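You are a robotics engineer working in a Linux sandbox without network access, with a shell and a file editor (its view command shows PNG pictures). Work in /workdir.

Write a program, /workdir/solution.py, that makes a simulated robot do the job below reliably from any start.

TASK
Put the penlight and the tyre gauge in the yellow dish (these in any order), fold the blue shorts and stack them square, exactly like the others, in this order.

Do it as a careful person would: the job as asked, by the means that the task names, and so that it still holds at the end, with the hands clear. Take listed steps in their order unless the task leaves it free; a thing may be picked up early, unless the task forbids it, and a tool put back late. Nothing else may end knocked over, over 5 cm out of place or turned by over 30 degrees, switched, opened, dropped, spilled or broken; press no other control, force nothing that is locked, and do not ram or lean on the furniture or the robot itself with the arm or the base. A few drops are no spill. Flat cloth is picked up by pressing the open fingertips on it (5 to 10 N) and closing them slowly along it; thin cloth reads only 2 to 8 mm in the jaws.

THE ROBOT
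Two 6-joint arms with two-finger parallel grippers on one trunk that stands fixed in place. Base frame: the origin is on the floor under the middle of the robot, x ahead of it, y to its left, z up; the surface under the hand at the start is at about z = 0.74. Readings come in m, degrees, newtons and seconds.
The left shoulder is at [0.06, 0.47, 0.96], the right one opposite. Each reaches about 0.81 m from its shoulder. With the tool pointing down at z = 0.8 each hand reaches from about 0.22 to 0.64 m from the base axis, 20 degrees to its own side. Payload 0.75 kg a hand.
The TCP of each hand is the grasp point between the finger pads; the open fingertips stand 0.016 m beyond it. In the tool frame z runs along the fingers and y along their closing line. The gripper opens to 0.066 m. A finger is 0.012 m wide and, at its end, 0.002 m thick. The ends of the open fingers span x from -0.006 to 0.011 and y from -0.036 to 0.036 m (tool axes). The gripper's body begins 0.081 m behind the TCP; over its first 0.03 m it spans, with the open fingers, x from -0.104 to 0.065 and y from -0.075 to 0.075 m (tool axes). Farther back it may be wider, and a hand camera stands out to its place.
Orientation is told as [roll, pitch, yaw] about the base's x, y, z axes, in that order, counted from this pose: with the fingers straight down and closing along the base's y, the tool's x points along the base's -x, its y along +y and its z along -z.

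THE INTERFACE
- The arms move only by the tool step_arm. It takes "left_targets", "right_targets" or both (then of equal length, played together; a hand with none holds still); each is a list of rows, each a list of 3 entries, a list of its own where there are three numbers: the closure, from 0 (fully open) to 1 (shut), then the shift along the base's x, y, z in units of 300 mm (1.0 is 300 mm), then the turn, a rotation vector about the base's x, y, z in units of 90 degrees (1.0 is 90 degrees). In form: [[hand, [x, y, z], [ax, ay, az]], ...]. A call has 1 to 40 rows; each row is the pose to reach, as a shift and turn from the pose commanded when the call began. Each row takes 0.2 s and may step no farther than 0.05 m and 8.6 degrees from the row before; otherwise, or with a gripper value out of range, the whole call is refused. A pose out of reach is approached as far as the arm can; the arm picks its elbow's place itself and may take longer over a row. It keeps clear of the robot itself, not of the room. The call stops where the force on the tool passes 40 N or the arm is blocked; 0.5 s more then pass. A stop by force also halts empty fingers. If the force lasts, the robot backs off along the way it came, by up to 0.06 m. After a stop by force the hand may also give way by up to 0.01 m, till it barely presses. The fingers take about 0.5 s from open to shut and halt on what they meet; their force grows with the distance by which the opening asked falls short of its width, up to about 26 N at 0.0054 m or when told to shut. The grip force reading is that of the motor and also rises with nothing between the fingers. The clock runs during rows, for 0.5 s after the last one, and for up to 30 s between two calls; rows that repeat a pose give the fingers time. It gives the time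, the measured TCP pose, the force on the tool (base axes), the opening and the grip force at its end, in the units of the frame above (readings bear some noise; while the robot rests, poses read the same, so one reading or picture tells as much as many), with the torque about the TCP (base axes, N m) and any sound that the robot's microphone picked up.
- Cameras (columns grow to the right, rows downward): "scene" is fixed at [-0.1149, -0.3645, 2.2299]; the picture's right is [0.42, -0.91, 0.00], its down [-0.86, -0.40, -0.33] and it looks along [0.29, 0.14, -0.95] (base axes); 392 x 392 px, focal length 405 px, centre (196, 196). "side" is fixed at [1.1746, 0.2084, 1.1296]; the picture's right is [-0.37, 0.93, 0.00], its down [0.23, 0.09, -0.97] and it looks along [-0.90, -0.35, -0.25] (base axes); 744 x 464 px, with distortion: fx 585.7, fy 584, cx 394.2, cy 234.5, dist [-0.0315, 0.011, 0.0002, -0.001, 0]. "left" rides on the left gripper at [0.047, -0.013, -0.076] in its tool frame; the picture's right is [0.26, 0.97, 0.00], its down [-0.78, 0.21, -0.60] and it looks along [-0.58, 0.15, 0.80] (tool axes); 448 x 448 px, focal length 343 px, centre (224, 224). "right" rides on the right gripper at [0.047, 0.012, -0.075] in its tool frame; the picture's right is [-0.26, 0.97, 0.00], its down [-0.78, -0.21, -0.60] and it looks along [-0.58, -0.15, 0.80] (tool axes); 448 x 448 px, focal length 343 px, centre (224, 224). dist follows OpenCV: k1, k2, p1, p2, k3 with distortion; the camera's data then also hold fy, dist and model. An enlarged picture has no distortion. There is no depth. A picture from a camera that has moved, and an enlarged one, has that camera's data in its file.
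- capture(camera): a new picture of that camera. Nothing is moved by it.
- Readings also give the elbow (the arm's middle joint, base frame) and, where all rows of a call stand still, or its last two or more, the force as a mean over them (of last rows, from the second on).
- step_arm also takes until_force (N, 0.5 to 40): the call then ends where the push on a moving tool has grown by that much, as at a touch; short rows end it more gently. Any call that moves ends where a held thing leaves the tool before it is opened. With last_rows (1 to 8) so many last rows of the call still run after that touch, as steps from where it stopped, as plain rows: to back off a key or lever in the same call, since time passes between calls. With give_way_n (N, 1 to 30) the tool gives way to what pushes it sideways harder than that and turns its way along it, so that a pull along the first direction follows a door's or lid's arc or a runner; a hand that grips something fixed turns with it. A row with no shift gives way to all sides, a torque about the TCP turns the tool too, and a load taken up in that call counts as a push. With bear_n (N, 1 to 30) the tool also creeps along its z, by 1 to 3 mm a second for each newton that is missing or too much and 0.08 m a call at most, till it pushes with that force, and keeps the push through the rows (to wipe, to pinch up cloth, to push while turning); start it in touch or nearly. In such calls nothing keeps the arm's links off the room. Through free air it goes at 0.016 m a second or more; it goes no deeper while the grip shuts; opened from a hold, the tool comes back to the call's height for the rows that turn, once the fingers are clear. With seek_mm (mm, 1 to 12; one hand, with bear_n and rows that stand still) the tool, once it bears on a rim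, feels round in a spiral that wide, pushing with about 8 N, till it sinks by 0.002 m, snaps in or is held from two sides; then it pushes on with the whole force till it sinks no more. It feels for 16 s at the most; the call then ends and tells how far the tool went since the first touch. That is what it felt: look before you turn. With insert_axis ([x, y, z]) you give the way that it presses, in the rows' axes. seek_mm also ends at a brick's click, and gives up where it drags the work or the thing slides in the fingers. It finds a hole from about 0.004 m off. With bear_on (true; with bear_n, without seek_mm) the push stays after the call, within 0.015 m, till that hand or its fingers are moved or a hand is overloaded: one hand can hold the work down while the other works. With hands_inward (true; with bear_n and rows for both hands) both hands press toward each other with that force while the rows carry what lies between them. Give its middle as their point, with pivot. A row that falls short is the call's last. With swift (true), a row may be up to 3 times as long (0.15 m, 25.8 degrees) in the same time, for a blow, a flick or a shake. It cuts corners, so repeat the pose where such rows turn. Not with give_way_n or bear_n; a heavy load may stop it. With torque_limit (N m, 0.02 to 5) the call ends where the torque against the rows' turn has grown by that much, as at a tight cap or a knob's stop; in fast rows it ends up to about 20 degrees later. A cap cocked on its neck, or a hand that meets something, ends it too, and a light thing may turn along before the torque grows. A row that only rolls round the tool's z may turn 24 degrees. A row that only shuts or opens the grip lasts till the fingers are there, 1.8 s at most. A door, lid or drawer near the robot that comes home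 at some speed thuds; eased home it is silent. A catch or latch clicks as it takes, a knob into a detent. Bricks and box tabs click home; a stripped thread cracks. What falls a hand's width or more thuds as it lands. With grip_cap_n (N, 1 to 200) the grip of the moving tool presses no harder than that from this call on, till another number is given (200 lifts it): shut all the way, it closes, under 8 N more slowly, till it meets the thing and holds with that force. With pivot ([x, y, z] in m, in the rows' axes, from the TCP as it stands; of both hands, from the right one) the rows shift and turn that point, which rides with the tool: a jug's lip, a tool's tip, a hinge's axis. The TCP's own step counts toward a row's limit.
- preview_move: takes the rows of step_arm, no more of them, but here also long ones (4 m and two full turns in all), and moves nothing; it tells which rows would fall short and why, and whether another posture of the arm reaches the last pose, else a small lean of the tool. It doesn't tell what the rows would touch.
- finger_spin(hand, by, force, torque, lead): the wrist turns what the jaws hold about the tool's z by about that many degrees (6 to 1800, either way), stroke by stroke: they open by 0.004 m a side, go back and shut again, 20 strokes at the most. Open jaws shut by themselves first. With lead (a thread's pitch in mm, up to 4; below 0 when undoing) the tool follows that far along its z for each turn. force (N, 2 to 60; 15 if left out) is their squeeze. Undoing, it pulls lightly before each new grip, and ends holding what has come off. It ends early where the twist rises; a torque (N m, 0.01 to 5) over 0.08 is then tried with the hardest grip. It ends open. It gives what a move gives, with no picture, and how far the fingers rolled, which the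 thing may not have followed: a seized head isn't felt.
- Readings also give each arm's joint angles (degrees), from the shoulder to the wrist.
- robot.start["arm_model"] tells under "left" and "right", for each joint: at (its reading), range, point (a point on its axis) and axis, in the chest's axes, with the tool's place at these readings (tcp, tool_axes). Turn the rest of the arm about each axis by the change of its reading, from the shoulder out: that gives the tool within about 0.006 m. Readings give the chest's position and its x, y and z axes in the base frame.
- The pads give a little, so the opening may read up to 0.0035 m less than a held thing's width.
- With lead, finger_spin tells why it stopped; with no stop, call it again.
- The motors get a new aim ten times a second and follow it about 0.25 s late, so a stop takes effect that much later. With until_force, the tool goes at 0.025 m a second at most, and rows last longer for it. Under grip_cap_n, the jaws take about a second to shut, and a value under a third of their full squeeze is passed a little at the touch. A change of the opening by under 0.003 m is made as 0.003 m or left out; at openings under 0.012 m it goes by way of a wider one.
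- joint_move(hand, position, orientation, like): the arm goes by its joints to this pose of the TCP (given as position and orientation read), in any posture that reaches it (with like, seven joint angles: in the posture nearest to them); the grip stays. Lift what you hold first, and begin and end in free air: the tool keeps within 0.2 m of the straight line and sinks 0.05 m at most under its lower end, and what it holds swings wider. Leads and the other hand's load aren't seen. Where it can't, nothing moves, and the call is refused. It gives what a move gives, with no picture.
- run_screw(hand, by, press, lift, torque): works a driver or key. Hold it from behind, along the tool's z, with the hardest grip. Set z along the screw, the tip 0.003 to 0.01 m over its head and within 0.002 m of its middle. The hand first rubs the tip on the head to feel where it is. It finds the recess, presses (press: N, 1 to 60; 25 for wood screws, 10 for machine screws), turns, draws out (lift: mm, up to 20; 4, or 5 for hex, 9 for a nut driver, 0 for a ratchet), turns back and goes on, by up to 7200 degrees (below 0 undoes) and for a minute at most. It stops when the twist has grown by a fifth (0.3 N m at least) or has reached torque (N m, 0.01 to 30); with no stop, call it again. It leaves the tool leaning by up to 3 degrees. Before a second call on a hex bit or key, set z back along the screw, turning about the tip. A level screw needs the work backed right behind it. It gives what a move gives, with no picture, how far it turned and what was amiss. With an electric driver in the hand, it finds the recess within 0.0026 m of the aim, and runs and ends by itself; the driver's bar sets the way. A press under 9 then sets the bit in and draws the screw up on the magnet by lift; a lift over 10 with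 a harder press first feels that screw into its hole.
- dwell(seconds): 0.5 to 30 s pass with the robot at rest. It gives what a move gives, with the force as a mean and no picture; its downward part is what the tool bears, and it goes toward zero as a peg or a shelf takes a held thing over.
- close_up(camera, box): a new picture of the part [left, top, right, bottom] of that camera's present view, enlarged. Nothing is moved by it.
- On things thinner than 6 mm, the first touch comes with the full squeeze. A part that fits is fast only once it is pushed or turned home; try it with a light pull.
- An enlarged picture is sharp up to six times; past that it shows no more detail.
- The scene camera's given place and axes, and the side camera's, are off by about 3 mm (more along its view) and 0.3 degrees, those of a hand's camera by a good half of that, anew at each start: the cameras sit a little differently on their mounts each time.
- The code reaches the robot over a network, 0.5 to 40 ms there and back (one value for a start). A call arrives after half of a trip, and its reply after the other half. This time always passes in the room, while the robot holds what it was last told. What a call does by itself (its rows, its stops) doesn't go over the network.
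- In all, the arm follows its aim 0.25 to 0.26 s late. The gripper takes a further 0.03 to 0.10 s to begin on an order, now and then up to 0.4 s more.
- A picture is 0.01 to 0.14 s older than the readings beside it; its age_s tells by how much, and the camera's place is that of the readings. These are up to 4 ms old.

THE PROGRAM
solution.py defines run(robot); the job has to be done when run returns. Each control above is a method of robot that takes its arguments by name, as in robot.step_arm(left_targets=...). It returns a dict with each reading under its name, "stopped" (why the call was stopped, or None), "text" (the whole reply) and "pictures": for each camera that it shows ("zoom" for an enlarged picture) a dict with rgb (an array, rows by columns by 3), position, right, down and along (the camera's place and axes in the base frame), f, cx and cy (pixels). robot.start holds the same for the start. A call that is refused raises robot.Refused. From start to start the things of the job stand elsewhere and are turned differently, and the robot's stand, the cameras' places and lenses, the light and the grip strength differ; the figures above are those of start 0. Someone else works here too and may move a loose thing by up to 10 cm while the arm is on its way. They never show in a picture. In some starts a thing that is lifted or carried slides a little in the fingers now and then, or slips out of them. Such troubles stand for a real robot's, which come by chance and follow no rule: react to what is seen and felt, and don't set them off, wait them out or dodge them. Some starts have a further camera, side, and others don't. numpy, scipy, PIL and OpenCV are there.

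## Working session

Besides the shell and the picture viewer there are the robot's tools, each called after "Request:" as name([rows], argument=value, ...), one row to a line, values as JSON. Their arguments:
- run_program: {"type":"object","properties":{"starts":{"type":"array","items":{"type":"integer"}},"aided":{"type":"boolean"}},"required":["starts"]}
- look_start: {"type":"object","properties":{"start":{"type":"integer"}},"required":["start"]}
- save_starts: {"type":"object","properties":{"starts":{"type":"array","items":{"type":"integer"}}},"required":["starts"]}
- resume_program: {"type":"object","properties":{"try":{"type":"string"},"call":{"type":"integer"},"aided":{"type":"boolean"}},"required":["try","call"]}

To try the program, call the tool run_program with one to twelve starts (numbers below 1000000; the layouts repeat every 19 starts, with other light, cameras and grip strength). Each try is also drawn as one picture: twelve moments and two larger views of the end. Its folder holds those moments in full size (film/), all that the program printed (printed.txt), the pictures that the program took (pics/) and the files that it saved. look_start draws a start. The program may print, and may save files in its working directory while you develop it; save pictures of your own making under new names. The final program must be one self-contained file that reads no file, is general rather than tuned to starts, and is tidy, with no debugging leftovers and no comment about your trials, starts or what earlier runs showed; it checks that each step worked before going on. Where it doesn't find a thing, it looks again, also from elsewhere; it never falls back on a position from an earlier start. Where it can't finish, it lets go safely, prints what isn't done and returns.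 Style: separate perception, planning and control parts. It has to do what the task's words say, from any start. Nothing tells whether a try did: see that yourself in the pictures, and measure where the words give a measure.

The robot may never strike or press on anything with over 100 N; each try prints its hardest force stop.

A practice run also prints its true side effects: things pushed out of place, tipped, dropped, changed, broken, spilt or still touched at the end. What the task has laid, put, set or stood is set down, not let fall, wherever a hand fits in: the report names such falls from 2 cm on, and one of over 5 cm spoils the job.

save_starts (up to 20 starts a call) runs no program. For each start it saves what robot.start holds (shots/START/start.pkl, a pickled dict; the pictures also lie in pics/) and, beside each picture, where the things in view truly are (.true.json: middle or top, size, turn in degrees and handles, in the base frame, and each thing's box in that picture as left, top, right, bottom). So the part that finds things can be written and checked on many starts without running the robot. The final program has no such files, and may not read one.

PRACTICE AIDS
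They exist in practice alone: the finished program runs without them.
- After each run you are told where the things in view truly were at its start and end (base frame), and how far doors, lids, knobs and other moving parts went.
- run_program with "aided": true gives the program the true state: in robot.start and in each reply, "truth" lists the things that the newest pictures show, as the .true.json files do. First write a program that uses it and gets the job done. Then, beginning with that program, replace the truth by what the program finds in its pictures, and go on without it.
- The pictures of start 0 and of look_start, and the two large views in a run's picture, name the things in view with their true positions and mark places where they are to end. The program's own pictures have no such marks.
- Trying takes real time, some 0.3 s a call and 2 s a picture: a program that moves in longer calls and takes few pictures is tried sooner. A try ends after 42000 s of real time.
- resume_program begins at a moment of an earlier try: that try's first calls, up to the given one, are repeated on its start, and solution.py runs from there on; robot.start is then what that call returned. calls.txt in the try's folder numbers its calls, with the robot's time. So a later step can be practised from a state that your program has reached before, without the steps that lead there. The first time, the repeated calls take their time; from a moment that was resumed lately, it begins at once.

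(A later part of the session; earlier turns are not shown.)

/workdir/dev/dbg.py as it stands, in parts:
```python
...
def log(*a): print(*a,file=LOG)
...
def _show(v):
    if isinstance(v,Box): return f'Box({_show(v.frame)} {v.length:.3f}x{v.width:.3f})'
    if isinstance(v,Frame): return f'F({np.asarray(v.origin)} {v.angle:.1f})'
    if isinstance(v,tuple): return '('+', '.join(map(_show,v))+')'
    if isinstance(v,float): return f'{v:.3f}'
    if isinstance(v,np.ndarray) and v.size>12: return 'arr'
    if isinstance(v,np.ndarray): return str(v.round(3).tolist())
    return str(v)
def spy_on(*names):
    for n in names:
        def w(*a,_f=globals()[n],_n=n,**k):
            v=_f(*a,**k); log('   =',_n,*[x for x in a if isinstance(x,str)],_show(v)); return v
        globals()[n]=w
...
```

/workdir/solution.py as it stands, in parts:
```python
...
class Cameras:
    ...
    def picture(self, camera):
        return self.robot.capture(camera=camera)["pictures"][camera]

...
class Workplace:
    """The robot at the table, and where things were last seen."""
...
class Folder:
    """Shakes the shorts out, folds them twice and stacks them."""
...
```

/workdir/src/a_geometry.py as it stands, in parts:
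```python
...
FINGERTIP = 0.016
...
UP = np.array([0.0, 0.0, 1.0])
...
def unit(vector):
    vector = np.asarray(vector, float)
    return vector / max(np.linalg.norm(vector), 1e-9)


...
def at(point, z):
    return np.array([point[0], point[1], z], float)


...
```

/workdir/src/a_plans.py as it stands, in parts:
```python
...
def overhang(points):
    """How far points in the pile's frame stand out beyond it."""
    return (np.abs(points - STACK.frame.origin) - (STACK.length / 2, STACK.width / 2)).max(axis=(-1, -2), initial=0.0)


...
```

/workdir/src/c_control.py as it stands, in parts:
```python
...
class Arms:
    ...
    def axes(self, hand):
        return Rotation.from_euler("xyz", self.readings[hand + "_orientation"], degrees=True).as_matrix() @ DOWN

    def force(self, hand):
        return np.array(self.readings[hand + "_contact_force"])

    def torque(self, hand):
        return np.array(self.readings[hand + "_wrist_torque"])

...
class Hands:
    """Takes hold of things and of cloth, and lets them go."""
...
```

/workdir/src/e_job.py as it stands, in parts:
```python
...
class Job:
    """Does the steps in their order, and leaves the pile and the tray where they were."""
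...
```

```bash
cd /workdir && cat src/c_control.py src/d_things.py
```

```text
# ----------------------------------------------------------------------------
# Control
# ----------------------------------------------------------------------------

ROW_STEP, ROW_TURN = 0.048, 8.0
SHUT = 1.0


def closure_for(opening):
    return float(np.clip(1 - opening / FULL_OPENING, 0, 1))


def stiffness(hand, point):
    """Newtons for each metre that the hand is told to go beyond what it touches."""
    return np.interp(distance(point, SHOULDER[hand]), [0.35, 0.5, 0.7], [1800, 1200, 550])


class Arms:
    """Moves the arms through absolute poses and keeps track of what they were told."""

    def __init__(self, robot):
        self.robot = robot
        self.readings = robot.start if "left_position" in robot.start else robot.dwell(seconds=0.5)
        self.aim = {hand: Goal(self.position(hand), self.axes(hand), closure_for(self.opening(hand))) for hand in HANDS}
        self.parked_error = {}

    def position(self, hand):
        return np.array(self.readings[hand + "_position"])

    def axes(self, hand):
        return Rotation.from_euler("xyz", self.readings[hand + "_orientation"], degrees=True).as_matrix() @ DOWN

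    def force(self, hand):
        return np.array(self.readings[hand + "_contact_force"])

    def torque(self, hand):
        return np.array(self.readings[hand + "_wrist_torque"])

    def opening(self, hand):
        return self.readings[hand + "_opening"]

    def grip_force(self, hand):
        return self.readings[hand + "_grip_force"]

    def error(self, hand):
        return self.position(hand) - self.aim[hand].position

    def move(self, *waypoints, step=ROW_STEP, hold=0, **options):
        """Goes through waypoints, each a Goal per hand. Tells whether the last was reached."""
        hands = [hand for hand in HANDS if any(hand in waypoint for waypoint in waypoints)]
        rows = [{hand: self.aim[hand] for hand in hands}]
        for waypoint in waypoints:
            rows += self._rows_between(rows[-1], waypoint, step)
        rows = rows[1:] + rows[-1:] * hold
        return all(self._play(rows[first:first + 40], options) for first in range(0, len(rows), 40))

    @staticmethod
    def _rows_between(start, waypoint, step):
        end = {hand: Goal(*(old if new is None else new for old, new in zip(goal, waypoint.get(hand, Goal()))))
               for hand, goal in start.items()}
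        count = int(np.ceil(max(max(np.linalg.norm(end[hand].position - goal.position) / step,
                                    angle_between(end[hand].axes, goal.axes) / ROW_TURN, 1) for hand, goal in start.items())))
        return [{hand: blend(goal, end[hand], share)._replace(closure=goal.closure + share * (end[hand].closure - goal.closure))
                 for hand, goal in start.items()} for share in np.arange(1, count + 1) / count]

    def _play(self, rows, options):
        targets = {}
        for hand in rows[0]:
            origin = self.aim[hand]
            targets[hand + "_targets"] = [
                [float(np.clip(row[hand].closure, 0, 1)), ((row[hand].position - origin.position) / 0.3).tolist(),
                 (Rotation.from_matrix(row[hand].axes @ origin.axes.T).as_rotvec() / (np.pi / 2)).tolist()]
                for row in rows]
        self.readings = self.robot.step_arm(**targets, **options)
        shortfall = re.search(r"\(row (\d+):[^)]*short by ([\d.]+) m", self.readings["text"])
        reached = not self.readings["stopped"] and "out of reach" not in self.readings["text"]
        for hand, goal in rows[-1].items():
            if reached:
                self.aim[hand] = goal
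            elif shortfall and not self.readings["stopped"] and float(shortfall[2]) < 0.012:
                self.aim[hand] = rows[int(shortfall[1]) - 1][hand]
            else:
                self.aim[hand] = Goal(self.position(hand), self.axes(hand), goal.closure)
        return reached

    def orient(self, positions, options):
        """Picks orientations for some hands that keep them clear of each other and of a hand that holds still."""
        still = {hand: self.aim[hand] for hand in HANDS if hand not in options}
        return choose_orientations({**positions, **{hand: aim.position for hand, aim in still.items()}},
                                   {**options, **{hand: (aim.axes[None], np.zeros(1)) for hand, aim in still.items()}})

    def carry(self, *places, **options):
        """Goes through places, each a (position, yaw[, lean]) per hand, leaning the tool as the reach demands."""
        waypoints = []
        for place in places:
            before = waypoints[-1] if waypoints else self.aim
            positions = {hand: np.array(wish[0], float) for hand, wish in place.items()}
            axes = self.orient(positions, {
                hand: carry_options(hand, positions[hand], *wish[1:], before=before[hand]) for hand, wish in place.items()})
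            waypoints.append({hand: Goal(positions[hand], axes[hand]) for hand in place})
        return self.move(*waypoints, **options)

    def travel(self, goals):
        """Takes hands to poses by way of free air."""
        if all(distance(self.aim[hand].position, goal.position) < 0.07
               and angle_between(self.aim[hand].axes, goal.axes) < 60 for hand, goal in goals.items()):
            return self.move(goals)
        return self.move(*free_ways(self.aim, goals))

    def shift(self, offsets, closure=None, **options):
        return self.move({hand: Goal(self.aim[hand].position + offset, None, closure)
                          for hand, offset in offsets.items()}, **options)

    def settle(self, positions, tolerance=0.004):
        """Brings the hands to positions as they are read, against the joints' friction."""
        for _ in range(3):
            offsets = {hand: position - self.position(hand) for hand, position in positions.items()}
            if max(map(np.linalg.norm, offsets.values())) < tolerance or not self.shift(offsets):
                break

    def set_closure(self, hands, *closures, **options):
        return self.move(*({hand: Goal(closure=closure) for hand in hands} for closure in closures), **options)

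    def withdraw(self, hands, height=0.07):
        """Draws the hands back along their fingers."""
        return self.shift({hand: -height * self.aim[hand].axes[:, 2] + 0.02 * UP for hand in hands})

    def park(self, hands=HANDS):
        """Swings hands out of the scene camera's view of the table, unless they are shut on something."""
        places = {hand: SHOULDER[hand] + (0.05, 0.26 * SIDE[hand], 0.04) for hand in hands if self.aim[hand].closure < 0.95}
        goals = {hand: Goal(place, tool_axes(45.0 * SIDE[hand])) for hand, place in places.items()
                 if distance(self.aim[hand].position, place) > 0.06}
        if goals and self.travel(goals):
            for hand in goals:
                self._allow_for_creep(hand)

    def _allow_for_creep(self, hand):
        """Bearing on something shifts the robot's own aim, which shows as a changed error at the parking place."""
        creep = self.error(hand) - self.parked_error.setdefault(hand, self.error(hand))
        if np.linalg.norm(creep) > 0.01:
            self.aim[hand] = self.aim[hand]._replace(position=self.aim[hand].position + creep)


Pinch = namedtuple("Pinch", "point line opening freedom", defaults=(0.045, 40))


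class Hands:
    """Takes hold of things and of cloth, and lets them go."""

    PRESS = 11.0
    GRIP = 28.0

    def __init__(self, arms):
        self.arms = arms

    def hover(self, pinches, later_turn=0.0, height=0.04, setback=0.0):
        """Brings the fingers over the points, closing along the lines."""
        arms = self.arms
        axes = arms.orient({hand: pinch.point + FINGERTIP * UP for hand, pinch in pinches.items()}, {
            hand: pinch_options(hand, pinch.point, pinch.line, pinch.freedom, later_turn) for hand, pinch in pinches.items()})
        goals = {}
        for hand, pinch in pinches.items():
            position = pinch.point + height * UP + axes[hand] @ (setback, 0, -FINGERTIP)
            goals[hand] = Goal(position, axes[hand], None if pinch.opening is None else closure_for(pinch.opening))
        return arms.travel(goals)

    def fingertips(self, hand):
        return self.arms.position(hand) + FINGERTIP * self.arms.axes(hand)[:, 2]

    def tool_place(self, hand, point):
        """Where the tool stands when its fingertips are at a point."""
        return point - FINGERTIP * self.arms.axes(hand)[:, 2]

    def lower(self, hand, point, clear=0.035):
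        """Takes the fingertips to a point from straight above, or until they touch; tells how far above it they end."""
        arms, place = self.arms, self.tool_place(hand, point)
        arms.settle({hand: place + clear * UP}, 0.003)
        arms.shift({hand: place - arms.position(hand) + 0.005 * UP}, step=0.012)
        for _ in range(8):
            offset = place - arms.position(hand)
            if offset[2] > -0.002 or arms.force(hand)[2] > 6 or not arms.shift({hand: np.clip(offset, -0.006, 0.006)}):
                break
        if arms.force(hand)[2] > 6:
            arms.shift({hand: 0.003 * UP})
        return arms.position(hand)[2] - place[2]

    def shut(self, hands):
        """Shuts the fingers, and once more from a little wider where the grip stays weak."""
        arms = self.arms
        for again in range(3):
            if again:
                arms.move({hand: Goal(closure=closure_for(arms.opening(hand) + 0.004)) for hand in hands})
            if not arms.set_closure(hands, SHUT, grip_cap_n=self.GRIP):
                arms.set_closure(hands, SHUT)
            hands = [hand for hand in hands if arms.opening(hand) > 0.001 and arms.grip_force(hand) < 15]
            if not hands:
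                break

    def let_go(self, hand, margin=0.008):
        """Opens just enough to free a thing and rises off it."""
        self.arms.set_closure([hand], closure_for(self.arms.opening(hand) + margin))
        self.arms.withdraw([hand])

    def press(self, points, force=PRESS, level=False):
        """Presses the fingertips on the cloth; if asked, so that both of them bear."""
        arms = self.arms
        aim = {hand: self.tool_place(hand, point) - arms.error(hand) * [0.7, 0.7, 0] - 0.7 * force / stiffness(hand, point) * UP
               for hand, point in points.items()}
        arms.move({hand: Goal(at(aim[hand], arms.aim[hand].position[2])) for hand in aim},
                  {hand: Goal(aim[hand] + 0.018 * UP) for hand in aim}, {hand: Goal(aim[hand]) for hand in aim}, step=0.02)
        self._bear(points, force)
        if level:
            for angle in (4.0, 2.0, 1.0):
                self._roll_level(points, angle)
            self._bear(points, force)

    def _bear(self, points, force):
        arms = self.arms
        for _ in range(5):
            lacks = {hand: force - arms.force(hand)[2] for hand in points if arms.force(hand)[2] < force - 1.5}
            gaps = {hand: max(self.fingertips(hand)[2] - points[hand][2], 0) * (lack > force - 3) for hand, lack in lacks.items()}
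            if not lacks or not arms.shift({hand: -min(gaps[hand] + (lack + 1) / stiffness(hand, points[hand]), 0.015) * UP
                                            for hand, lack in lacks.items()}):
                break

    def _roll_level(self, points, angle):
        """Lifts the fingers, rolls them the way the wrist's torque shows, and presses again."""
        arms, goals, lifts = self.arms, {}, {}
        for hand, point in points.items():
            aim = arms.aim[hand]
            hinge = np.cross(unit(at(aim.axes[:, 1], 0)), UP)
            torque = arms.torque(hand) - FINGERTIP * np.cross(arms.axes(hand)[:, 2], arms.force(hand))
            axes = Rotation.from_rotvec(np.radians(angle) * np.sign(torque @ hinge) * hinge).as_matrix() @ aim.axes
            miss = at(point - self.fingertips(hand), 0)
            goals[hand] = Goal(aim.position + FINGERTIP * (aim.axes - axes)[:, 2] + 0.6 * miss, axes)
            lifts[hand] = (max(arms.error(hand)[2], 0) + 0.03) * UP
        raised = {hand: goal._replace(position=goal.position + lifts[hand]) for hand, goal in goals.items()}
        arms.move({hand: Goal(arms.aim[hand].position + lifts[hand]) for hand in goals}, raised, raised, goals, step=0.025)

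    def pinch(self, points, least=0.001, deeper=None, lift=0.025, level=True):
        """Gathers cloth under the hovering fingers and lifts it; tells whether each hand holds at least this thickness.

        With a step for each hand that leads deeper into the cloth, a thin hold is put back and tried again there.
        """
        arms, thin = self.arms, dict(points)
        closures = {hand: arms.aim[hand].closure for hand in points}
        for again in range(3 if deeper else 1):
            if again:
                self.put_back(thin, closures)
                thin = {hand: point + at(deeper[hand], 0) for hand, point in thin.items()}
            self.press(thin, self.PRESS + 2 * again, level and not again)
            self.shut(thin)
            arms.move({hand: Goal(arms.position(hand) + lift * UP) for hand in thin}, step=0.02)
            thin = {hand: point for hand, point in thin.items() if not least < arms.opening(hand) < 0.025}
            if not thin:
                break
        return not thin

    def put_back(self, points, closures):
        """Sets pinched cloth down where it was, and smooths it by opening the fingers on it."""
        self.press(points, 6.0)
        self.arms.move({hand: Goal(closure=closures[hand]) for hand in points})
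        self.arms.move({hand: Goal(self.tool_place(hand, point) + 0.05 * UP) for hand, point in points.items()})

    def approach(self, hand, path, height, way=None):
        """Brings the shut fingers over the start of a path, in a posture that can follow it."""
        axes = self.arms.orient({hand: path[0] + FINGERTIP * UP}, {hand: path_options(hand, path, way)})[hand]
        self.arms.travel({hand: Goal(path[0] + height * UP - FINGERTIP * axes[:, 2], axes, 0.9)})

    def drag(self, hand, path, force=6.0):
        """Presses the fingers on something flat and takes it along a path."""
        arms = self.arms
        self.approach(hand, path, 0.045)
        self.press({hand: path[0]}, force + 3)
        lead = arms.aim[hand].position - at(self.fingertips(hand) - path[0], 0) - path[0]
        arms.move(*({hand: Goal(point + lead)} for point in path[1:]), step=0.025, bear_n=force)
        arms.shift({hand: at(path[-1] - self.fingertips(hand), 0)}, bear_n=force)
        arms.withdraw([hand], 0.09)

    def push(self, hand, start, end, tips_first=True):
        """Moves the fingertips just above the table from one point to another, and tells where they got."""
        arms, way = self.arms, at(unit((end - start)[:2]), 0)
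        self.approach(hand, [start, end], 0.08, way[:2] if tips_first else None)
        self.lower(hand, start, 0.06)
        arms.shift({hand: at(end - self.fingertips(hand) - 0.004 * way, 0)}, step=0.02)
        for _ in range(3):
            offset = end - self.fingertips(hand)
            if offset @ way < 0.002 or not arms.shift({hand: at(offset, max(offset[2], -0.004))}):
                break
        reached = self.fingertips(hand)
        arms.shift({hand: -0.035 * way + 0.01 * UP})
        arms.withdraw([hand], 0.09)
        return reached

    def holds_cloth(self, hand):
        return self.arms.aim[hand].closure > 0.94 and 0.001 < self.arms.opening(hand) < 0.025

    def holds_thing(self, hand):
        return 0.012 < self.arms.opening(hand) < 0.036

    def tighten(self, hands):
        weak = [hand for hand in hands if self.holds_cloth(hand) and self.arms.grip_force(hand) < 15]
        if weak:
            self.arms.set_closure(weak, 0.95, SHUT)

    def span(self):
        return float(np.linalg.norm(self.arms.position("left") - self.arms.position("right")))

    def stretch(self, longest, pull=7.5):
        """Moves the hands apart until the cloth is taut, and gives the span."""
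        arms = self.arms
        while self.span() < longest:
            apart = unit(arms.position("left") - arms.position("right"))
            if (arms.force("right") - arms.force("left")) @ apart / 2 > pull:
                arms.shift({hand: -0.004 * SIDE[hand] * apart for hand in HANDS})
                break
            if not arms.shift({hand: 0.012 * SIDE[hand] * apart for hand in HANDS}):
                break
        return self.span()

    def release(self, hands, opening=0.045):
        self.arms.set_closure(hands, closure_for(opening))
        self.arms.withdraw(hands, 0.06)


# ----------------------------------------------------------------------------
# The job: finding things, and the rigid ones
# ----------------------------------------------------------------------------

class Workplace:
    """The robot at the table, and where things were last seen."""

    def __init__(self, robot):
        self.arms = Arms(robot)
        self.hands = Hands(self.arms)
        self.arms.park()
        self.cameras = Cameras(robot, self.arms)
        self.survey = self.cameras.overview()
        self.top, self.warmth = table_patch(self.survey)
        xs, ys = self.survey.points[self.top].T
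        near = np.percentile(xs, 0.2) + 0.005
        self.table = Table(near, left=np.percentile(ys, 99.8), right=np.percentile(ys, 0.2), front=max(near + 0.025, 0.26))
        self.last_seen = {}
        self.tray = None
        self.pile = None

    def on_table(self, view):
        return self.survey.sample(self.top, view.behind(self.survey.z))

    def look_for(self, name):
        """Finds a small thing, first where it was last and then all over the table."""
        patch = largest_patch(self.survey.coloured(LOOKS[name].colour) & self.top)
        hint = self.last_seen.get(name, self.survey.points[patch].mean(axis=0) if patch.any() else None)
        tiles = [(self.table.near + x, self.table.left - y) for x in (0.2, 0.55) for y in (0.3, 0.7, 1.1)]
        looks = [(self.look_from_above, hint, 0.16), (self.look_by_hand, hint, 0.2)] if hint is not None else []
        looks += [(look, tile, 0.3) for look in (self.look_from_above, self.look_by_hand) for tile in tiles]
        for look, centre, half in looks:
            box = look(name, centre, half)
            if box:
                self.last_seen[name] = box.frame.origin
                return box
        raise Setback(f"the {name} is not to be seen")

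    def look_from_above(self, name, centre, half):
        self.arms.park()
        view = self.cameras.top_view(centre, half, TABLE + LOOKS[name].height)
        return find_thing(view, name, self.on_table(view))

    def look_by_hand(self, name, centre, half):
        view = self.view_by_hand(centre, half, TABLE + LOOKS[name].height)
        return find_thing(view, name, self.on_table(view))

    def view_by_hand(self, centre, half, z):
        hand = "left" if centre[1] > 0 else "right"
        position = at((np.clip(centre[0], 0.28, 0.42), centre[1]), TABLE + 0.12 + half)
        self.arms.park([other for other in HANDS if other != hand])
        self.arms.travel({hand: Goal(position, tool_axes(0.0, 18.0, 180.0), 0.0)})
        return self.cameras.hand_view(hand, centre, half, z, half / 150)

    def look_at_tray(self):
        self.arms.park()
        for _ in range(2):
            view = self.cameras.overview()
            grey = view.grown(self.top & view.seen & (view.warmth() < 0.6 * self.warmth), -0.04)
            grey = largest_patch(grey & (view.points[..., 1] > self.table.left - 0.6))
            if grey.any():
                view = self.cameras.top_view(view.points[grey].mean(axis=0), 0.27, TABLE + TRAY_HEIGHT)
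                box = find_tray(view, self.warmth, self.on_table(view), self.tray)
                if box:
                    self.tray = box
                    return box
        raise Setback("the tray is not to be seen")

    def look_at_pile(self, expected=None):
        """Finds the pile: where it is expected, or else as the largest blue patch that is not in the tray."""
        self.arms.park()
        expected = expected or self.pile
        if expected:
            centre = expected.world(PILE_MIDDLE)
        else:
            view = self.cameras.overview()
            patch = largest_patch(view.coloured("blue") & self.top & ~view.within(self.tray.frame.origin, 0.22))
            if view.area(patch) < 0.02:
                raise Setback("the pile is not to be seen")
            centre = view.points[patch].mean(axis=0)
        view = self.cameras.top_view(centre, 0.27, PILE_TOP)
        mask = largest_patch(view.coloured("blue") & view.grown(self.on_table(view), 0.06) & view.within(centre, 0.26))
        face = view.top_face(mask, PILE_TOP - TABLE - 0.01)
        angle = expected.angle if expected else 0.0
        frame, misfit = fit_garment(view, face, FOLDED, (angle - 20, angle, angle + 20))
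        if misfit > 0.02:
            raise Setback("the pile is not to be seen")
        self.pile, self.pile_view, self.pile_mask = frame, view, mask
        return frame

    def ground(self, point):
        return PILE_TOP if self.pile_view.sample(self.pile_mask, point) else TABLE

    def beside_pile(self, view):
        """What shows of the shorts in a scene view; against the pile they do not."""
        pile = self.pile_view.sample(self.pile_view.grown(self.pile_mask, 0.004), view.behind(self.pile_view.z))
        return view.coloured("blue") & ~pile

    def look_at_shorts(self, centre, half=0.33, z=TABLE + 0.01, cell=0.002):
        self.arms.park()
        view = self.cameras.top_view(centre, half, z, cell)
        cloth = largest_patch(self.beside_pile(view) & view.grown(self.on_table(view), 0.01))
        if view.area(cloth) < 0.01:
            raise Setback("the shorts are not where they should be")
        return view, cloth

    def find_shorts(self):
        """The middle of the shorts, wherever they lie on the table."""
        self.arms.park()
        for _ in range(2):
            view = self.cameras.overview()
            cloth = largest_patch(view.grown(self.beside_pile(view) & self.top, -0.01))
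            if view.area(cloth) > 0.004:
                return view.points[cloth].mean(axis=0)
        raise Setback("the shorts are not to be seen")


class Tidier:
    """Puts the small things in the dish and shifts the tray."""

    CARRY_HEIGHT = TABLE + 0.045

    def __init__(self, workplace):
        self.workplace = workplace
        self.arms, self.hands, self.cameras = workplace.arms, workplace.hands, workplace.cameras

    def put_in_dish(self, name, other):
        """Works on until the thing is seen in the dish; the left hand passes on what the right cannot reach."""
        for _ in range(8):
            thing, dish, neighbour = map(self.workplace.look_for, (name, "dish", other))
            if lies_in(thing, dish):
                return
            hand = picking_hand(thing)
            if thing.frame.origin[0] < PLATFORM_EDGE + 0.055:
                self.hands.push(hand, *raking(thing.frame.origin), tips_first=False)
            elif self.pick_up(hand, name, thing.frame):
                relay = relay_place(self.workplace.table, self.workplace.tray, neighbour)
                if hand == "left":
                    self.set_down(hand, relay)
                else:
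                    self.lay_in(dish, place_in_dish(dish, neighbour), relay)
            self.workplace.last_seen[name] = self.arms.position(hand)[:2]
        raise Setback(f"the {name} does not get into the dish")

    def pick_up(self, hand, name, frame):
        ground = self.workplace.ground(frame.origin)
        for _ in range(3):
            self.hands.hover({hand: Pinch(at(frame.origin, ground), frame.angle + 90, 0.052, 45)}, height=0.06, setback=0.025)
            seen = find_thing(self.cameras.hand_view(hand, frame.origin, 0.16, ground + LOOKS[name].height), name)
            if seen is None:
                return False
            moved = distance(seen.frame.origin, frame.origin) > 0.022 or abs(wrapped(seen.frame.angle - frame.angle, 180)) > 12
            frame = seen.frame
            if not moved:
                break
        if not moved and self.hands.lower(hand, at(frame.origin, ground)) < 0.012:
            self.hands.shut([hand])
            if self.hands.holds_thing(hand):
                self.arms.shift({hand: 0.05 * UP}, step=0.025)
                if self.hands.holds_thing(hand):
                    return True
        self.hands.let_go(hand)
        return False

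    def carry(self, hand, frame):
        """Carries the held thing low over the table to a place, and tells whether it is still held."""
        arms = self.arms
        point = at(frame.origin, self.CARRY_HEIGHT)
        axes = arms.orient({hand: point}, {hand:
                                         pinch_options(hand, point, frame.angle + 90, 0, tilt=tilt_of(arms.axes(hand)))})[hand]
        goal = Goal(point - FINGERTIP * axes[:, 2], axes)
        points = way_past(self.workplace.tray, arms.aim[hand].position, goal.position)
        poses = poses_along(hand, arms.aim[hand], goal, points, goal.position[2] + 0.005)
        if arms.move(*({hand: pose} for pose in poses)) and self.hands.holds_thing(hand):
            return True
        if self.hands.holds_thing(hand):
            self.hands.lower(hand, at(arms.position(hand), TABLE + 0.004))
        self.hands.let_go(hand)
        return False

    def set_down(self, hand, frame):
        if self.carry(hand, frame):
            self.hands.lower(hand, at(frame.origin, TABLE + 0.003))
            self.hands.let_go(hand, 0.025)

    def lay_in(self, dish, offset, relay):
        """Lays the held thing in the dish, or back on the table if the dish has gone."""
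        for _ in range(3):
            if not self.carry("right", Frame(dish.frame.world(offset), dish.frame.angle)):
                return
            view = self.cameras.hand_view("right", dish.frame.origin, 0.15, TABLE + LOOKS["dish"].height, 0.0015, True)
            frame = refind_dish(view, dish)
            if frame is None:
                break
            along, across = dish.frame.local(frame.origin)
            if abs(along) < 0.045 and abs(across) < 0.02:
                self.hands.lower("right", at(dish.frame.world(offset + (0, across)), TABLE + 0.009))
                return self.hands.let_go("right")
            dish = dish._replace(frame=frame)
        self.set_down("right", relay)

    def slide_tray(self, goal):
        """Slides the tray to a place by its left wall."""
        for _ in range(3):
            tray = self.workplace.look_at_tray()
            if distance(tray.frame.origin, goal) < 0.025:
                return
            wall = at(tray.frame.world((0, tray.width / 2)), TABLE + TRAY_HEIGHT - 0.018)
            line = tray.frame.angle + 90
            if max(goal[0], tray.frame.origin[0]) > 0.67:
                wall, line = at(tray.frame.world((-tray.length / 2, 0)), wall[2]), tray.frame.angle
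            self.hands.hover({"left": Pinch(wall, line, 0.036, 0)}, height=0.06)
            if self.hands.lower("left", wall) < 0.01:
                self.hands.shut(["left"])
                if self.arms.opening("left") > 0.0008:
                    self.arms.shift({"left": at(goal - tray.frame.origin, 0.003)}, step=0.025)
            self.hands.let_go("left", 0.025)
        raise Setback("the tray does not slide to its place")

    def slide_pile(self, goal, tolerance):
        """Drags the pile to a place with a fingertip."""
        dish = self.workplace.look_for("dish")
        for _ in range(6):
            if pile_offset(self.workplace.pile, goal) < tolerance:
                return
            self.hands.drag("right", [at(point, PILE_TOP) for point in plan_drag(self.workplace.pile, goal, dish)])
            self.workplace.look_at_pile(goal)
        raise Setback("the pile does not slide to its place")

    def push_stack(self, goal):
        """Pushes the pile by its sides, which leaves what lies on top alone, and learns where they touch the fingers."""
        workplace, dish, play = self.workplace, self.workplace.look_for("dish"), {}
        for _ in range(16):
            push = plan_push(workplace.pile, goal, dish)
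            if push is None or pile_offset(workplace.pile, goal) < 0.01:
                break
            end = push.start + (push.length + play.get(push.side, -0.008)) * push.way
            reached = self.hands.push(push.hand, at(push.start - PUSH_RUN_UP * push.way, PUSH_HEIGHT), at(end, PUSH_HEIGHT))
            pile = workplace.look_at_pile(Frame(workplace.pile.origin + push.length * push.way, workplace.pile.angle))
            moved = (pile.world(push.hold) - push.start) @ push.way
            play[push.side] = np.clip((reached[:2] - push.start) @ push.way - moved, -0.02, 0.02)
        if distance(workplace.pile.world(PILE_MIDDLE), goal.world(PILE_MIDDLE)) > 0.035 or abs(workplace.pile.angle - goal.angle) > 20:
            raise Setback("the pile does not get back to its place")
```

```bash
cd /workdir && cat dev/e17.py dev/e18.py dev/fake.py dev/ft17.py dev/lib.py dev/stages.py dev/lg.sh dev/ed.py dev/util.py
```

```text
spy_on('tip_near','inner_hem_corners','fit_garment','far_edge','plan_drag','plan_push')
def main(r):
    w=Workplace(r); t=Tidier(w); log('TABLE',w.table,w.warmth); home=w.look_at_tray(); pile_home=w.look_at_pile()
    t.put_in_dish('penlight','tyre gauge'); t.put_in_dish('tyre gauge','penlight')
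    log('STAGE room'); t.slide_tray(tray_aside(w.table,w.look_at_tray())); dish=w.look_for('dish')
    line=float(np.clip(dish.frame.origin[1]+0.40,-0.03,0.05)); t.slide_pile(pile_aside(w.table,w.pile,dish,line),0.03)
    f=Folder(w,line); log('STAGE corner'); f.take_corner_from_tray(); f.spread_waistband(); log('STAGE hung')
    f.take_centre_line(); log('STAGE line'); c=f.halve(); log('STAGE halved')
    aside=f.fold_across(c); log('STAGE packed',aside); f.look_at(FOLDED,aside.world((0.1,0)),8)
    t.slide_pile(stacking_place(w.table,dish),0.02); log('STAGE fetched')
    f.stack(aside); log('STAGE stacked')
    if 'side' in r.start['pictures']: w.cameras.picture('side')
    w.look_at_pile(); log('STAGE push',pile_home); t.push_stack(pile_home); log('STAGE pushed'); w.look_at_pile(); t.slide_tray(home.frame.origin); w.arms.park()
def main(r):
    a=Arms(r); H=Hands(a); a.park()
    for h,p,line,w in (('right',(0.38,-0.03),90,.066),('right',(0.58,-0.04),90,.056),('right',(0.40,0.0),0,.056),('left',(0.55,0.0),90,.045),('left',(0.38,-0.03),90,.056),('left',(0.40,0.12),0,.056)):
        P=at(p,TABLE+0.002); H.hover({h:Pinch(P,line,w,20)},height=0.04); A0=a.aim[h].axes; c=unit(at(A0[:,1],0)); ax=np.cross(c,UP)
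        o=f'RES {h[0]} {p} {line} t{np.degrees(np.arccos(-A0[2,2])):.0f} '; Z=[];E=[];B=[]
        for roll in (0,-6,-4,-2,2,4,6):
            R=Rotation.from_rotvec(np.radians(roll)*ax).as_matrix()@A0
            a.move({h:Goal(P+0.035*UP-FINGERTIP*R[:,2],R)})
            H.press({h:P}); f=a.force(h); T=np.array(a.readings[h+'_wrist_torque'])
            Z.append(1000*(H.fingertips(h)[2]-TABLE)); E.append((T-FINGERTIP*np.cross(a.axes(h)[:,2],f))@ax); log('RAW',h,p,line,roll,f,T,ax)
            a.shift({h:0.04*UP})
        k=[1,2,3,0,4,5,6]; log(o,'z',*[f'{Z[i]-min(Z):.1f}' for i in k],'T',*[f'{100*E[i]:.0f}' for i in k])
        a.shift({h:0.04*UP}); a.park()
# kinematic stand-in for the robot: checks that solution.py's rows are legal and reachable
import sys,copy,json,os
sys.path.insert(0,'/workdir/dev'); from util import load,truth,pic
os.makedirs('/tmp/fk',exist_ok=True); os.chdir('/tmp/fk')
exec(open('/workdir/solution.py').read())
class Fake:
    class Refused(Exception): pass
    def __init__(s,i):
        s.start=load(i); s.T=list({**truth(i,'side'),**truth(i)}.values()); s.start['truth']=s.T; s.r=dict(s.start); s.t=0
        s.c={h:(np.array(s.r[h+'_position']),Rotation.from_euler('xyz',s.r[h+'_orientation'],degrees=True).as_matrix()@DOWN) for h in HANDS}
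    def step_arm(s,**k):
        c0=dict(s.c); n=len(k.get('left_targets') or k['right_targets']); assert n<=40; worst={}
        for i in range(n):
            for h in HANDS:
                if h+'_targets' not in k: continue
                g,d,w=k[h+'_targets'][i]; p=c0[h][0]+0.3*np.array(d); R=Rotation.from_rotvec(np.array(w)*np.pi/2).as_matrix()@c0[h][1]
                assert np.linalg.norm(p-s.c[h][0])<0.0501 and angle_between(R,s.c[h][1])<8.6
                s.c[h]=(p,R); worst[h]=min(worst.get(h,99),float(posture(h,p,R).slack))
                s.r[h+'_opening']=max(0.005,0.066*(1-g)); s.r[h+'_grip_force']=25.; s.r[h+'_position']=p; s.r[h+'_orientation']=Rotation.from_matrix(R@DOWN).as_euler('xyz',degrees=True); s.r[h+'_contact_force']=[0,-10*SIDE[h],12]
            worst['gap']=min(worst.get('gap',99),1000*float(clearance(s.c['left'][0],s.c['left'][1][None],s.c['right'][0],s.c['right'][1][None])[0,0]))
        s.t+=0.2*n+0.5; bad={a:round(b) for a,b in worst.items() if b<0}
        return {**s.r,'clock':s.t,'stopped':None,'text':f'BAD {bad}' if bad else 'clock'}
    def capture(s,camera): return {'pictures':s.start['pictures'],'truth':s.T}
    def close_up(s,**k): return {'pictures':{'zoom':s.start['pictures']['scene']},'truth':s.T}
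    def put(s,A,B,C,D,N):
        t=next(t for t in s.T if t['name']=='blue shorts'); t['own_corners']=[list(x) for x in (A,B,C,D)]; t['neck']=list(N)
    def parked(s):
        for h in HANDS: s.c[h]=(np.array([0.24,0.45*SIDE[h],1.0]),tool_axes(0.)); s.r[h+'_position']=s.c[h][0]; s.r[h+'_orientation']=[0,0,0]; s.start[h+'_position']=s.c[h][0]
        return s
exec(open('/workdir/dev/fake.py').read())
import pickle; PILES=pickle.load(open('/workdir/dev/piles.pkl','rb'))
TR={2:(.665,.421,-2),4:(.6,.48,8),8:(.64,.48,0),13:(.645,.47,-6)}
for i in (map(int,sys.argv[1:]) if sys.argv[1:] else range(19)):
    f=Fake(i); r=Spy(f); log('=====',i); T=truth(i); w=Workplace(r); dish=Box(Frame(np.array(T['yellow dish inside']['top'][:2]),90.),.15,.104)
    t=T.get('grey laundry tray'); t=(*t['centre'][:2],t['yaw']) if t else TR[i]; tray=Box(Frame(np.array(t[:2]),t[2]),.3,.23); g=tray_aside(w.table,tray)
    w.tray=tray; w.pile=Frame(*PILES[i]); a=w.arms; Td=Tidier(w); w.look_for=lambda n:dish; w.cloth_in=lambda v:(None,None)
    seq=iter([tray,tray._replace(frame=Frame(g,t[2]))]); w.look_at_tray=lambda:next(seq); tray=tray._replace(frame=Frame(g,t[2]))
    def lp(goal): a.park(); w.pile=goal
    w.look_at_pile=lp; tip_near=lambda v,p:Tip(p,None,1); line=float(np.clip(dish.frame.origin[1]+0.40,-0.03,0.05)); pa=pile_aside(w.table,w.pile,dish,line)
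    try:
        Td.slide_tray(g); Td.slide_pile(pa,0.03); F=Folder(w,line)
        F.pinch_tip('left',Tip(tray.frame.world((-0.05,0.105)),np.array([0,-1.]),1),0.747,0.026,t[2]+90,10)
        F.second_corner=lambda:Tip(a.position('left')[:2]+(0.115,-0.075),direction(160),1); w.hands.stretch=lambda l:{0.38:0.335,0.45:0.41,0.28:0.235}[l]
        F.spread_waistband(); w.hands.span=lambda:0.33
        F.hems_from_above=lambda:np.array([(F.front+.015,line-.015),(F.front+.015,line+.015)]); inner_hem_corners=lambda v,c,g:None; run_end=lambda v,m,s,way,l:{0.08:0.046,0.15:0.1,0.18:0.137,0.12:0.06}[l]
        far_edge=lambda v,c:Frame(np.array([0.56,line]),0.)
        F.take_centre_line(); c=F.halve(); F.look_at=lambda o,c,an:(None,None,Frame(c+(-0.135,0.22),-90.) if an==-90 else Frame(Frame(c,an).world((-0.12,0.135)),an),0)
        x=F.fold_across(c); Td.slide_pile(stacking_place(w.table,dish),0.02); F.stack(x); e=''
    except Exception as ex: import traceback; e=repr(ex)+str([l.name for l in traceback.extract_tb(ex.__traceback__)][1:4])
    print(i,round(f.t),np.array(w.table).round(2),(g-t[:2]).round(2),g.round(2),round(line,2),(pa.origin-PILES[i][0]).round(2),e)
import sys,glob,os,json,re; sys.path.insert(0,'/workdir/dev')
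from util import load,truth,grid,save,pic
for _f in ['a_geometry','a_plans']+sorted(os.path.basename(x)[:-3] for x in glob.glob('/workdir/src/b_*.py')): exec(open(f'/workdir/src/{_f}.py').read())
np.set_printoptions(precision=3,suppress=True,linewidth=200)
def show(v,mask=None,pts=(),lines=(),txt='',size=None):
    "top view drawn with +x up, +y left"
    im=np.clip(v.rgb*(240/max(np.percentile(v.rgb,98),100)),0,255).astype(np.uint8)*v.seen[...,None].astype(np.uint8)
    if mask is not None: im[mask^ndimage.binary_erosion(mask)]=(255,255,0)
    im=np.ascontiguousarray(im.transpose(1,0,2)[::-1,::-1]); n=len(im); k=(size or n)/n
    if size: im=cv2.resize(im,(size,size),interpolation=cv2.INTER_AREA if k<1 else cv2.INTER_LINEAR)
    px=lambda p:tuple(int(round(k*(n-0.5-c))) for c in v.pixels(p)[::-1])
    C=[(255,0,0),(0,255,0),(255,0,255),(0,255,255),(255,128,0),(255,255,255)]
    for j,p in enumerate(pts):
        if p is not None:
            for q in np.atleast_2d(p): cv2.circle(im,px(q),3,C[j%6],1)
    for j,l in enumerate(lines): cv2.polylines(im,[np.array([px(p) for p in l])],True,C[j%6],1)
    cv2.putText(im,txt,(2,12),0,0.42,(255,0,0),1); return im
# stages.py RUN size stage... : top views of the scene zooms that belong to given stages, one row per start
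exec(open('/workdir/dev/lib.py').read())
def pics_of(d):
    "(call number, camera, file) for each picture that the program took"
    L=open(d+'/log.txt').read().split('\n'); fs=[f for f in sorted(glob.glob(d+'/pics/*.png')) if not os.path.basename(f).startswith('000')]
    out=[]; stage='start'; last=''
    for i,l in enumerate(L):
        if l.startswith('STAGE'): stage=l.split()[1]
        m=re.match(r'#(\d+) (capture|close_up) (\w+)',l)
        if m: out.append(dict(n=int(m[1]),cam='zoom' if m[2]=='close_up' else m[3],stage=stage,file=fs[len(out)],after=last,next=L[i+1],line=l))
        m=re.match(r'#\d+ \[[^\]]*\] (\S+)',l)
        if m: last=m[1]
    return out
def runs(r): return [d for x in r.split(',') for d in sorted(glob.glob(f'/workdir/runs/{x}' if 'start' in x else f'/workdir/runs/{x}*'))]
def zoom_view(p,half=None,z=TABLE+0.005,cell=0.002):
    c=p['position']+(lambda d:d*(z-p['position'][2])/d[2])(p['along']+(p['rgb'].shape[1]/2-p['cx'])/p['f']*p['right']+(p['rgb'].shape[0]/2-p['cy'])/p['f']*p['down'])
    return TopView(p,c[:2],half or 0.33,z,cell)
if __name__=='__main__':
    S=int(sys.argv[2]); ncol=int(sys.argv[3]); ims=[]
    for d in runs(sys.argv[1]):
        P=pics_of(d); row=[]
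        for spec in sys.argv[4:]:
            st,cam,k=spec.split(':'); sel=[q for q in P if q['stage']==st and q['cam']==cam]
            try: q=sel[int(k)]
            except IndexError: row.append(np.zeros((S,S,3),np.uint8)); continue
            p=pic(q['file']); t=f"{d.split('start')[1]} {st} #{q['n']}"
            if cam=='zoom': row.append(show(zoom_view(p),txt=t,size=S))
            else:
                i=cv2.resize(p['rgb'],(S,S),interpolation=cv2.INTER_AREA); i=np.clip(i*(245/max(np.percentile(i,98),120)),0,255).astype(np.uint8); cv2.putText(i,t,(2,12),0,0.42,(255,0,0),1); row.append(i)
        if any(r.any() for r in row): ims+=row
    save(grid(ims,ncol),'a')
#!/bin/bash
# lg.sh RUN_startS from to [width]
sed -n "/$2/,/$3/p" /workdir/runs/$1/log.txt | sed 's/ rt[0-9]*//; s/\[ */[/g; s/  */ /g; s/0\.\([0-9]\)/.\1/g; s/^\(#[0-9]*\) \[[0-9.]*\]/\1/; s/ *\]/]/g' | cut -c1-${4:-200}
def sub(path,a,b,cnt=1):
    path='/workdir/src/'+path; s=open(path).read(); assert a in s,(path,a[:60]); open(path,'w').write(s.replace(a,b) if cnt==0 else s.replace(a,b,cnt))
def between(path,a,b,new):
    path='/workdir/src/'+path; s=open(path).read(); i=s.index(a); j=s.index(b,i+1) if b else len(s); open(path,'w').write(s[:i]+new+s[j:])
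import pickle,json,numpy as np,cv2
from PIL import Image
def load(i): return pickle.load(open(f'/workdir/shots/{i}/start.pkl','rb'))
def truth(i,cam='scene'):
    return {t['name']:t for t in json.load(open(f'/workdir/shots/{i}/pics/000_{cam}.true.json'))['things']}
def project(p,P):
    d=np.asarray(P,float)-np.asarray(p['position'])
    z=d@np.asarray(p['along']); x=d@np.asarray(p['right'])/z; y=d@np.asarray(p['down'])/z
    if p.get('dist') is not None:
        k1,k2,p1,p2,k3=p['dist']; r=x*x+y*y; k=1+k1*r+k2*r*r+k3*r**3
        x,y=x*k+2*p1*x*y+p2*(r+2*x*x),y*k+p1*(r+2*y*y)+2*p2*x*y
    return np.stack([p['cx']+p['f']*x,p['cy']+p.get('fy',p['f'])*y],-1)
def ortho(p,x0=0.1,x1=1.1,y0=-1.0,y1=0.8,res=0.004,z=0.74):
    xs=np.arange(x1,x0,-res);ys=np.arange(y1,y0,-res)
    X,Y=np.meshgrid(xs,ys,indexing='ij')
    uv=project(p,np.stack([X,Y,np.full_like(X,z)],-1)).astype(np.float32)-0.5
    return cv2.remap(p['rgb'],uv[...,0],uv[...,1],cv2.INTER_CUBIC)
def grid(ims,n):
    H=max(i.shape[0] for i in ims);W=max(i.shape[1] for i in ims)
    ims=[np.pad(i,((0,H-i.shape[0]),(0,W-i.shape[1]),(0,0))) for i in ims]
    while len(ims)%n: ims.append(ims[0]*0)
    return np.vstack([np.hstack(ims[r*n:r*n+n]) for r in range(len(ims)//n)])
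def save(im,name): Image.fromarray(im).save(f'/workdir/view/{name}.png')
def pic(path):
    p=json.load(open(path[:-4]+'.json')); p={k:(np.array(v) if isinstance(v,list) else v) for k,v in p.items()}
    p['rgb']=np.array(Image.open(path).convert('RGB')); return p
def back(p,uv,z):
    uv=np.asarray(uv,float); d=p['along']+((uv[...,0:1]-p['cx'])/p['f'])*p['right']+((uv[...,1:2]-p['cy'])/p['f'])*p['down']
    return p['position']+d*((z-p['position'][2])/d[...,2:3])
```

```bash
cd /workdir && cat > dev/mk.sh <<'EOF'
#!/bin/bash
cd /workdir; cat src/a_geometry.py src/a_plans.py src/b_*.py src/c_control.py src/d_*.py src/e_job.py dev/dbg.py dev/ids.py dev/$1 dev/wrap.py > solution.py; python3 -m py_compile solution.py
EOF
cat > dev/final.sh <<'EOF'
#!/bin/bash
cd /workdir; cat src/a_geometry.py src/a_plans.py src/b_*.py src/c_control.py src/d_*.py src/e_job.py > solution.py; python3 -m py_compile solution.py
EOF
chmod +x dev/*.sh
cat > dev/e19.py <<'EOF'
spy_on('tip_near','inner_hem_corners','far_edge','measure_strip','cross_fold','measure_pack','overhang_seen','plan_squaring','plan_drag','plan_push') if 0 else None
spy_on('tip_near','inner_hem_corners','far_edge','measure_strip','cross_fold','measure_pack','plan_squaring','plan_drag','plan_push')
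def mark(cls,name,before=None,after=None):
    f=getattr(cls,name)
    def w(s,*a,**k):
        if before: log('STAGE',before)
        v=f(s,*a,**k)
        if after: log('STAGE',after)
        return v
    setattr(cls,name,w)
mark(Job,'fold_and_stack','room'); mark(Folder,'take_corner','corner'); mark(Folder,'spread_waistband',None,'hung'); mark(Folder,'take_waist_middle',None,'line')
mark(Folder,'halve',None,'halved'); mark(Folder,'check_pack','packed'); mark(Folder,'lay_on_pile','fetched','stacked'); mark(Job,'return_pile','push','pushed')
mark(Folder,'take_off_pile','off'); mark(Folder,'put_down','down'); mark(Job,'check_dish','end')
_att=Job.attempt
def attempt(s,step):
    v=_att(s,step)
    if v: log('SETBACK',v)
    return v
Job.attempt=attempt
_lo=Folder.look_at_overhang
def lo(s):
    p=_lo(s); log('   = overhang',round(float(overhang(p)),3),len(p),*((p.min(0),p.max(0)) if len(p) else ()))
    if 'side' in s.arms.robot.start['pictures']: s.cameras.picture('side')
    return p
Folder.look_at_overhang=lo
_lp=Workplace.look_at_pile
def lp(s,*a):
    v=_lp(s,*a); log('   = pile',_show(v)); return v
Workplace.look_at_pile=lp
_rl=Hands._roll_level
def rl(s,points,angle):
    a=s.arms; log('   = torque',*[(h,round(float((a.torque(h)-FINGERTIP*np.cross(a.axes(h)[:,2],a.force(h)))@np.cross(unit(at(a.aim[h].axes[:,1],0)),UP)),2)) for h in points]); return _rl(s,points,angle)
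Hands._roll_level=rl
Job.FOLDING_TRIES=2
main=run
EOF
sed -i '1d' dev/e19.py
dev/mk.sh e19.py && echo ok && python3 -m pyflakes solution.py 2>&1 | head -20; cat dev/t_stack.py dev/t_push.py dev/t_pat.py; ls runs | tail -30; nproc
```

```text
ok
python3.13: No module named pyflakes
exec(open('/workdir/dev/stages.py').read().split("if __name__")[0])
import ast
ims=[]
for s in (76,77,80,81,83,94):
    d=f'/workdir/runs/025_start{s}'; P=pics_of(d)
    a=[q for q in P if q['stage']=='packed' and q['cam']=='zoom'][-1]; Z=[q for q in P if q['stage']=='fetched' and q['cam']=='zoom']
    if len(Z)<3: continue
    m=re.search(r'F\(\[(.*?)\] (\S+)\)',a['next']); F=Frame(np.array([float(x) for x in m[1].split()]),float(m[2]))
    c=F.world(PILE_MIDDLE); v0=TopView(pic(a['file']),c,0.22,PILE_TOP+0.015,0.001); old=largest_patch(v0.coloured('blue')&v0.within(c,0.23))
    for q in Z[-2:]:
        v=TopView(pic(q['file']),c,0.22,PILE_TOP+0.015,0.001)
        ims.append(show(v,old,txt=f'{s} eye {np.round(v.eye[:2]-c,1)}',size=330))
save(grid(ims,4),'a')
exec(open('/workdir/dev/lib.py').read())
import pickle,time; PILES=pickle.load(open('/workdir/dev/piles.pkl','rb')); rng=np.random.default_rng(0)
for i in range(19):
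    T=truth(i); d=np.array(T['yellow dish inside']['top'][:2]); dish=Box(Frame(d,90.),.15,.104); near=d[0]-0.085
    f=stacking_place(Table(near,0,0,0),dish); f0=f; goal=Frame(*PILES[i]); o=''; t0=time.time(); sh=0
    for k in range(16):
        p=plan_push(f,goal,dish)
        if p is None or pile_offset(f,goal)<0.01: break
        hold=p.hold+rng.normal(0,0.008)*direction(p.side+90); st=f.world(hold); en=st+max(p.length+rng.normal(0,0.004),0)*p.way
        a,_,ov=pile_motions(f.angle,hold[None],np.linspace(st,en,8)[None],dish); f=Frame(Frame(en,a[0]).world(-hold),a[0]); sh=max(sh,ov.max()-0.02)
        o+=f" {p.hand[0]}{'>' if p.side==-90 else '^' if p.side==0 else 'v' if p.side==180 else '<'}{p.length*100:.0f}"
    print(i,f0.origin,o,'|',round(pile_offset(f,goal),3),(f.world(PILE_MIDDLE)-goal.world(PILE_MIDDLE)),round(f.angle-goal.angle),round(sh,3),round(time.time()-t0,1))
exec(open('/workdir/dev/stages.py').read().split("if __name__")[0])
import ast
ims=[]
for s in (76,77,81,94,80,83,89):
    d=f'/workdir/runs/025_start{s}'; P=pics_of(d)
    q=[q for q in P if q['stage']=='packed' and q['cam']=='zoom'][0]; p=pic(q['file'])
    m=re.search(r'cloth (\[\[.*\]\]) neck (\[.*?\])',q['line']); C=np.array(ast.literal_eval(m[1])); N=np.array(ast.literal_eval(m[2]))
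    v=TopView(p,(0.46,0.235),0.2,TABLE+0.012,0.001)
    ims.append(show(v,pts=[*C,N],txt=f'{s}',size=360))
save(grid(ims,4),'a')
024_start58
024_start59
024_start60
024_start61
024_start62
024_start64
024_start65
024_start66
024_start68
024_start70
024_start75
025_start76
025_start77
025_start78
025_start80
025_start81
025_start83
025_start84
025_start85
025_start88
025_start89
025_start91
025_start94
026_start78
026_start80
026_start91
027_start78
027_start84
027_start89
027_start91
2
```

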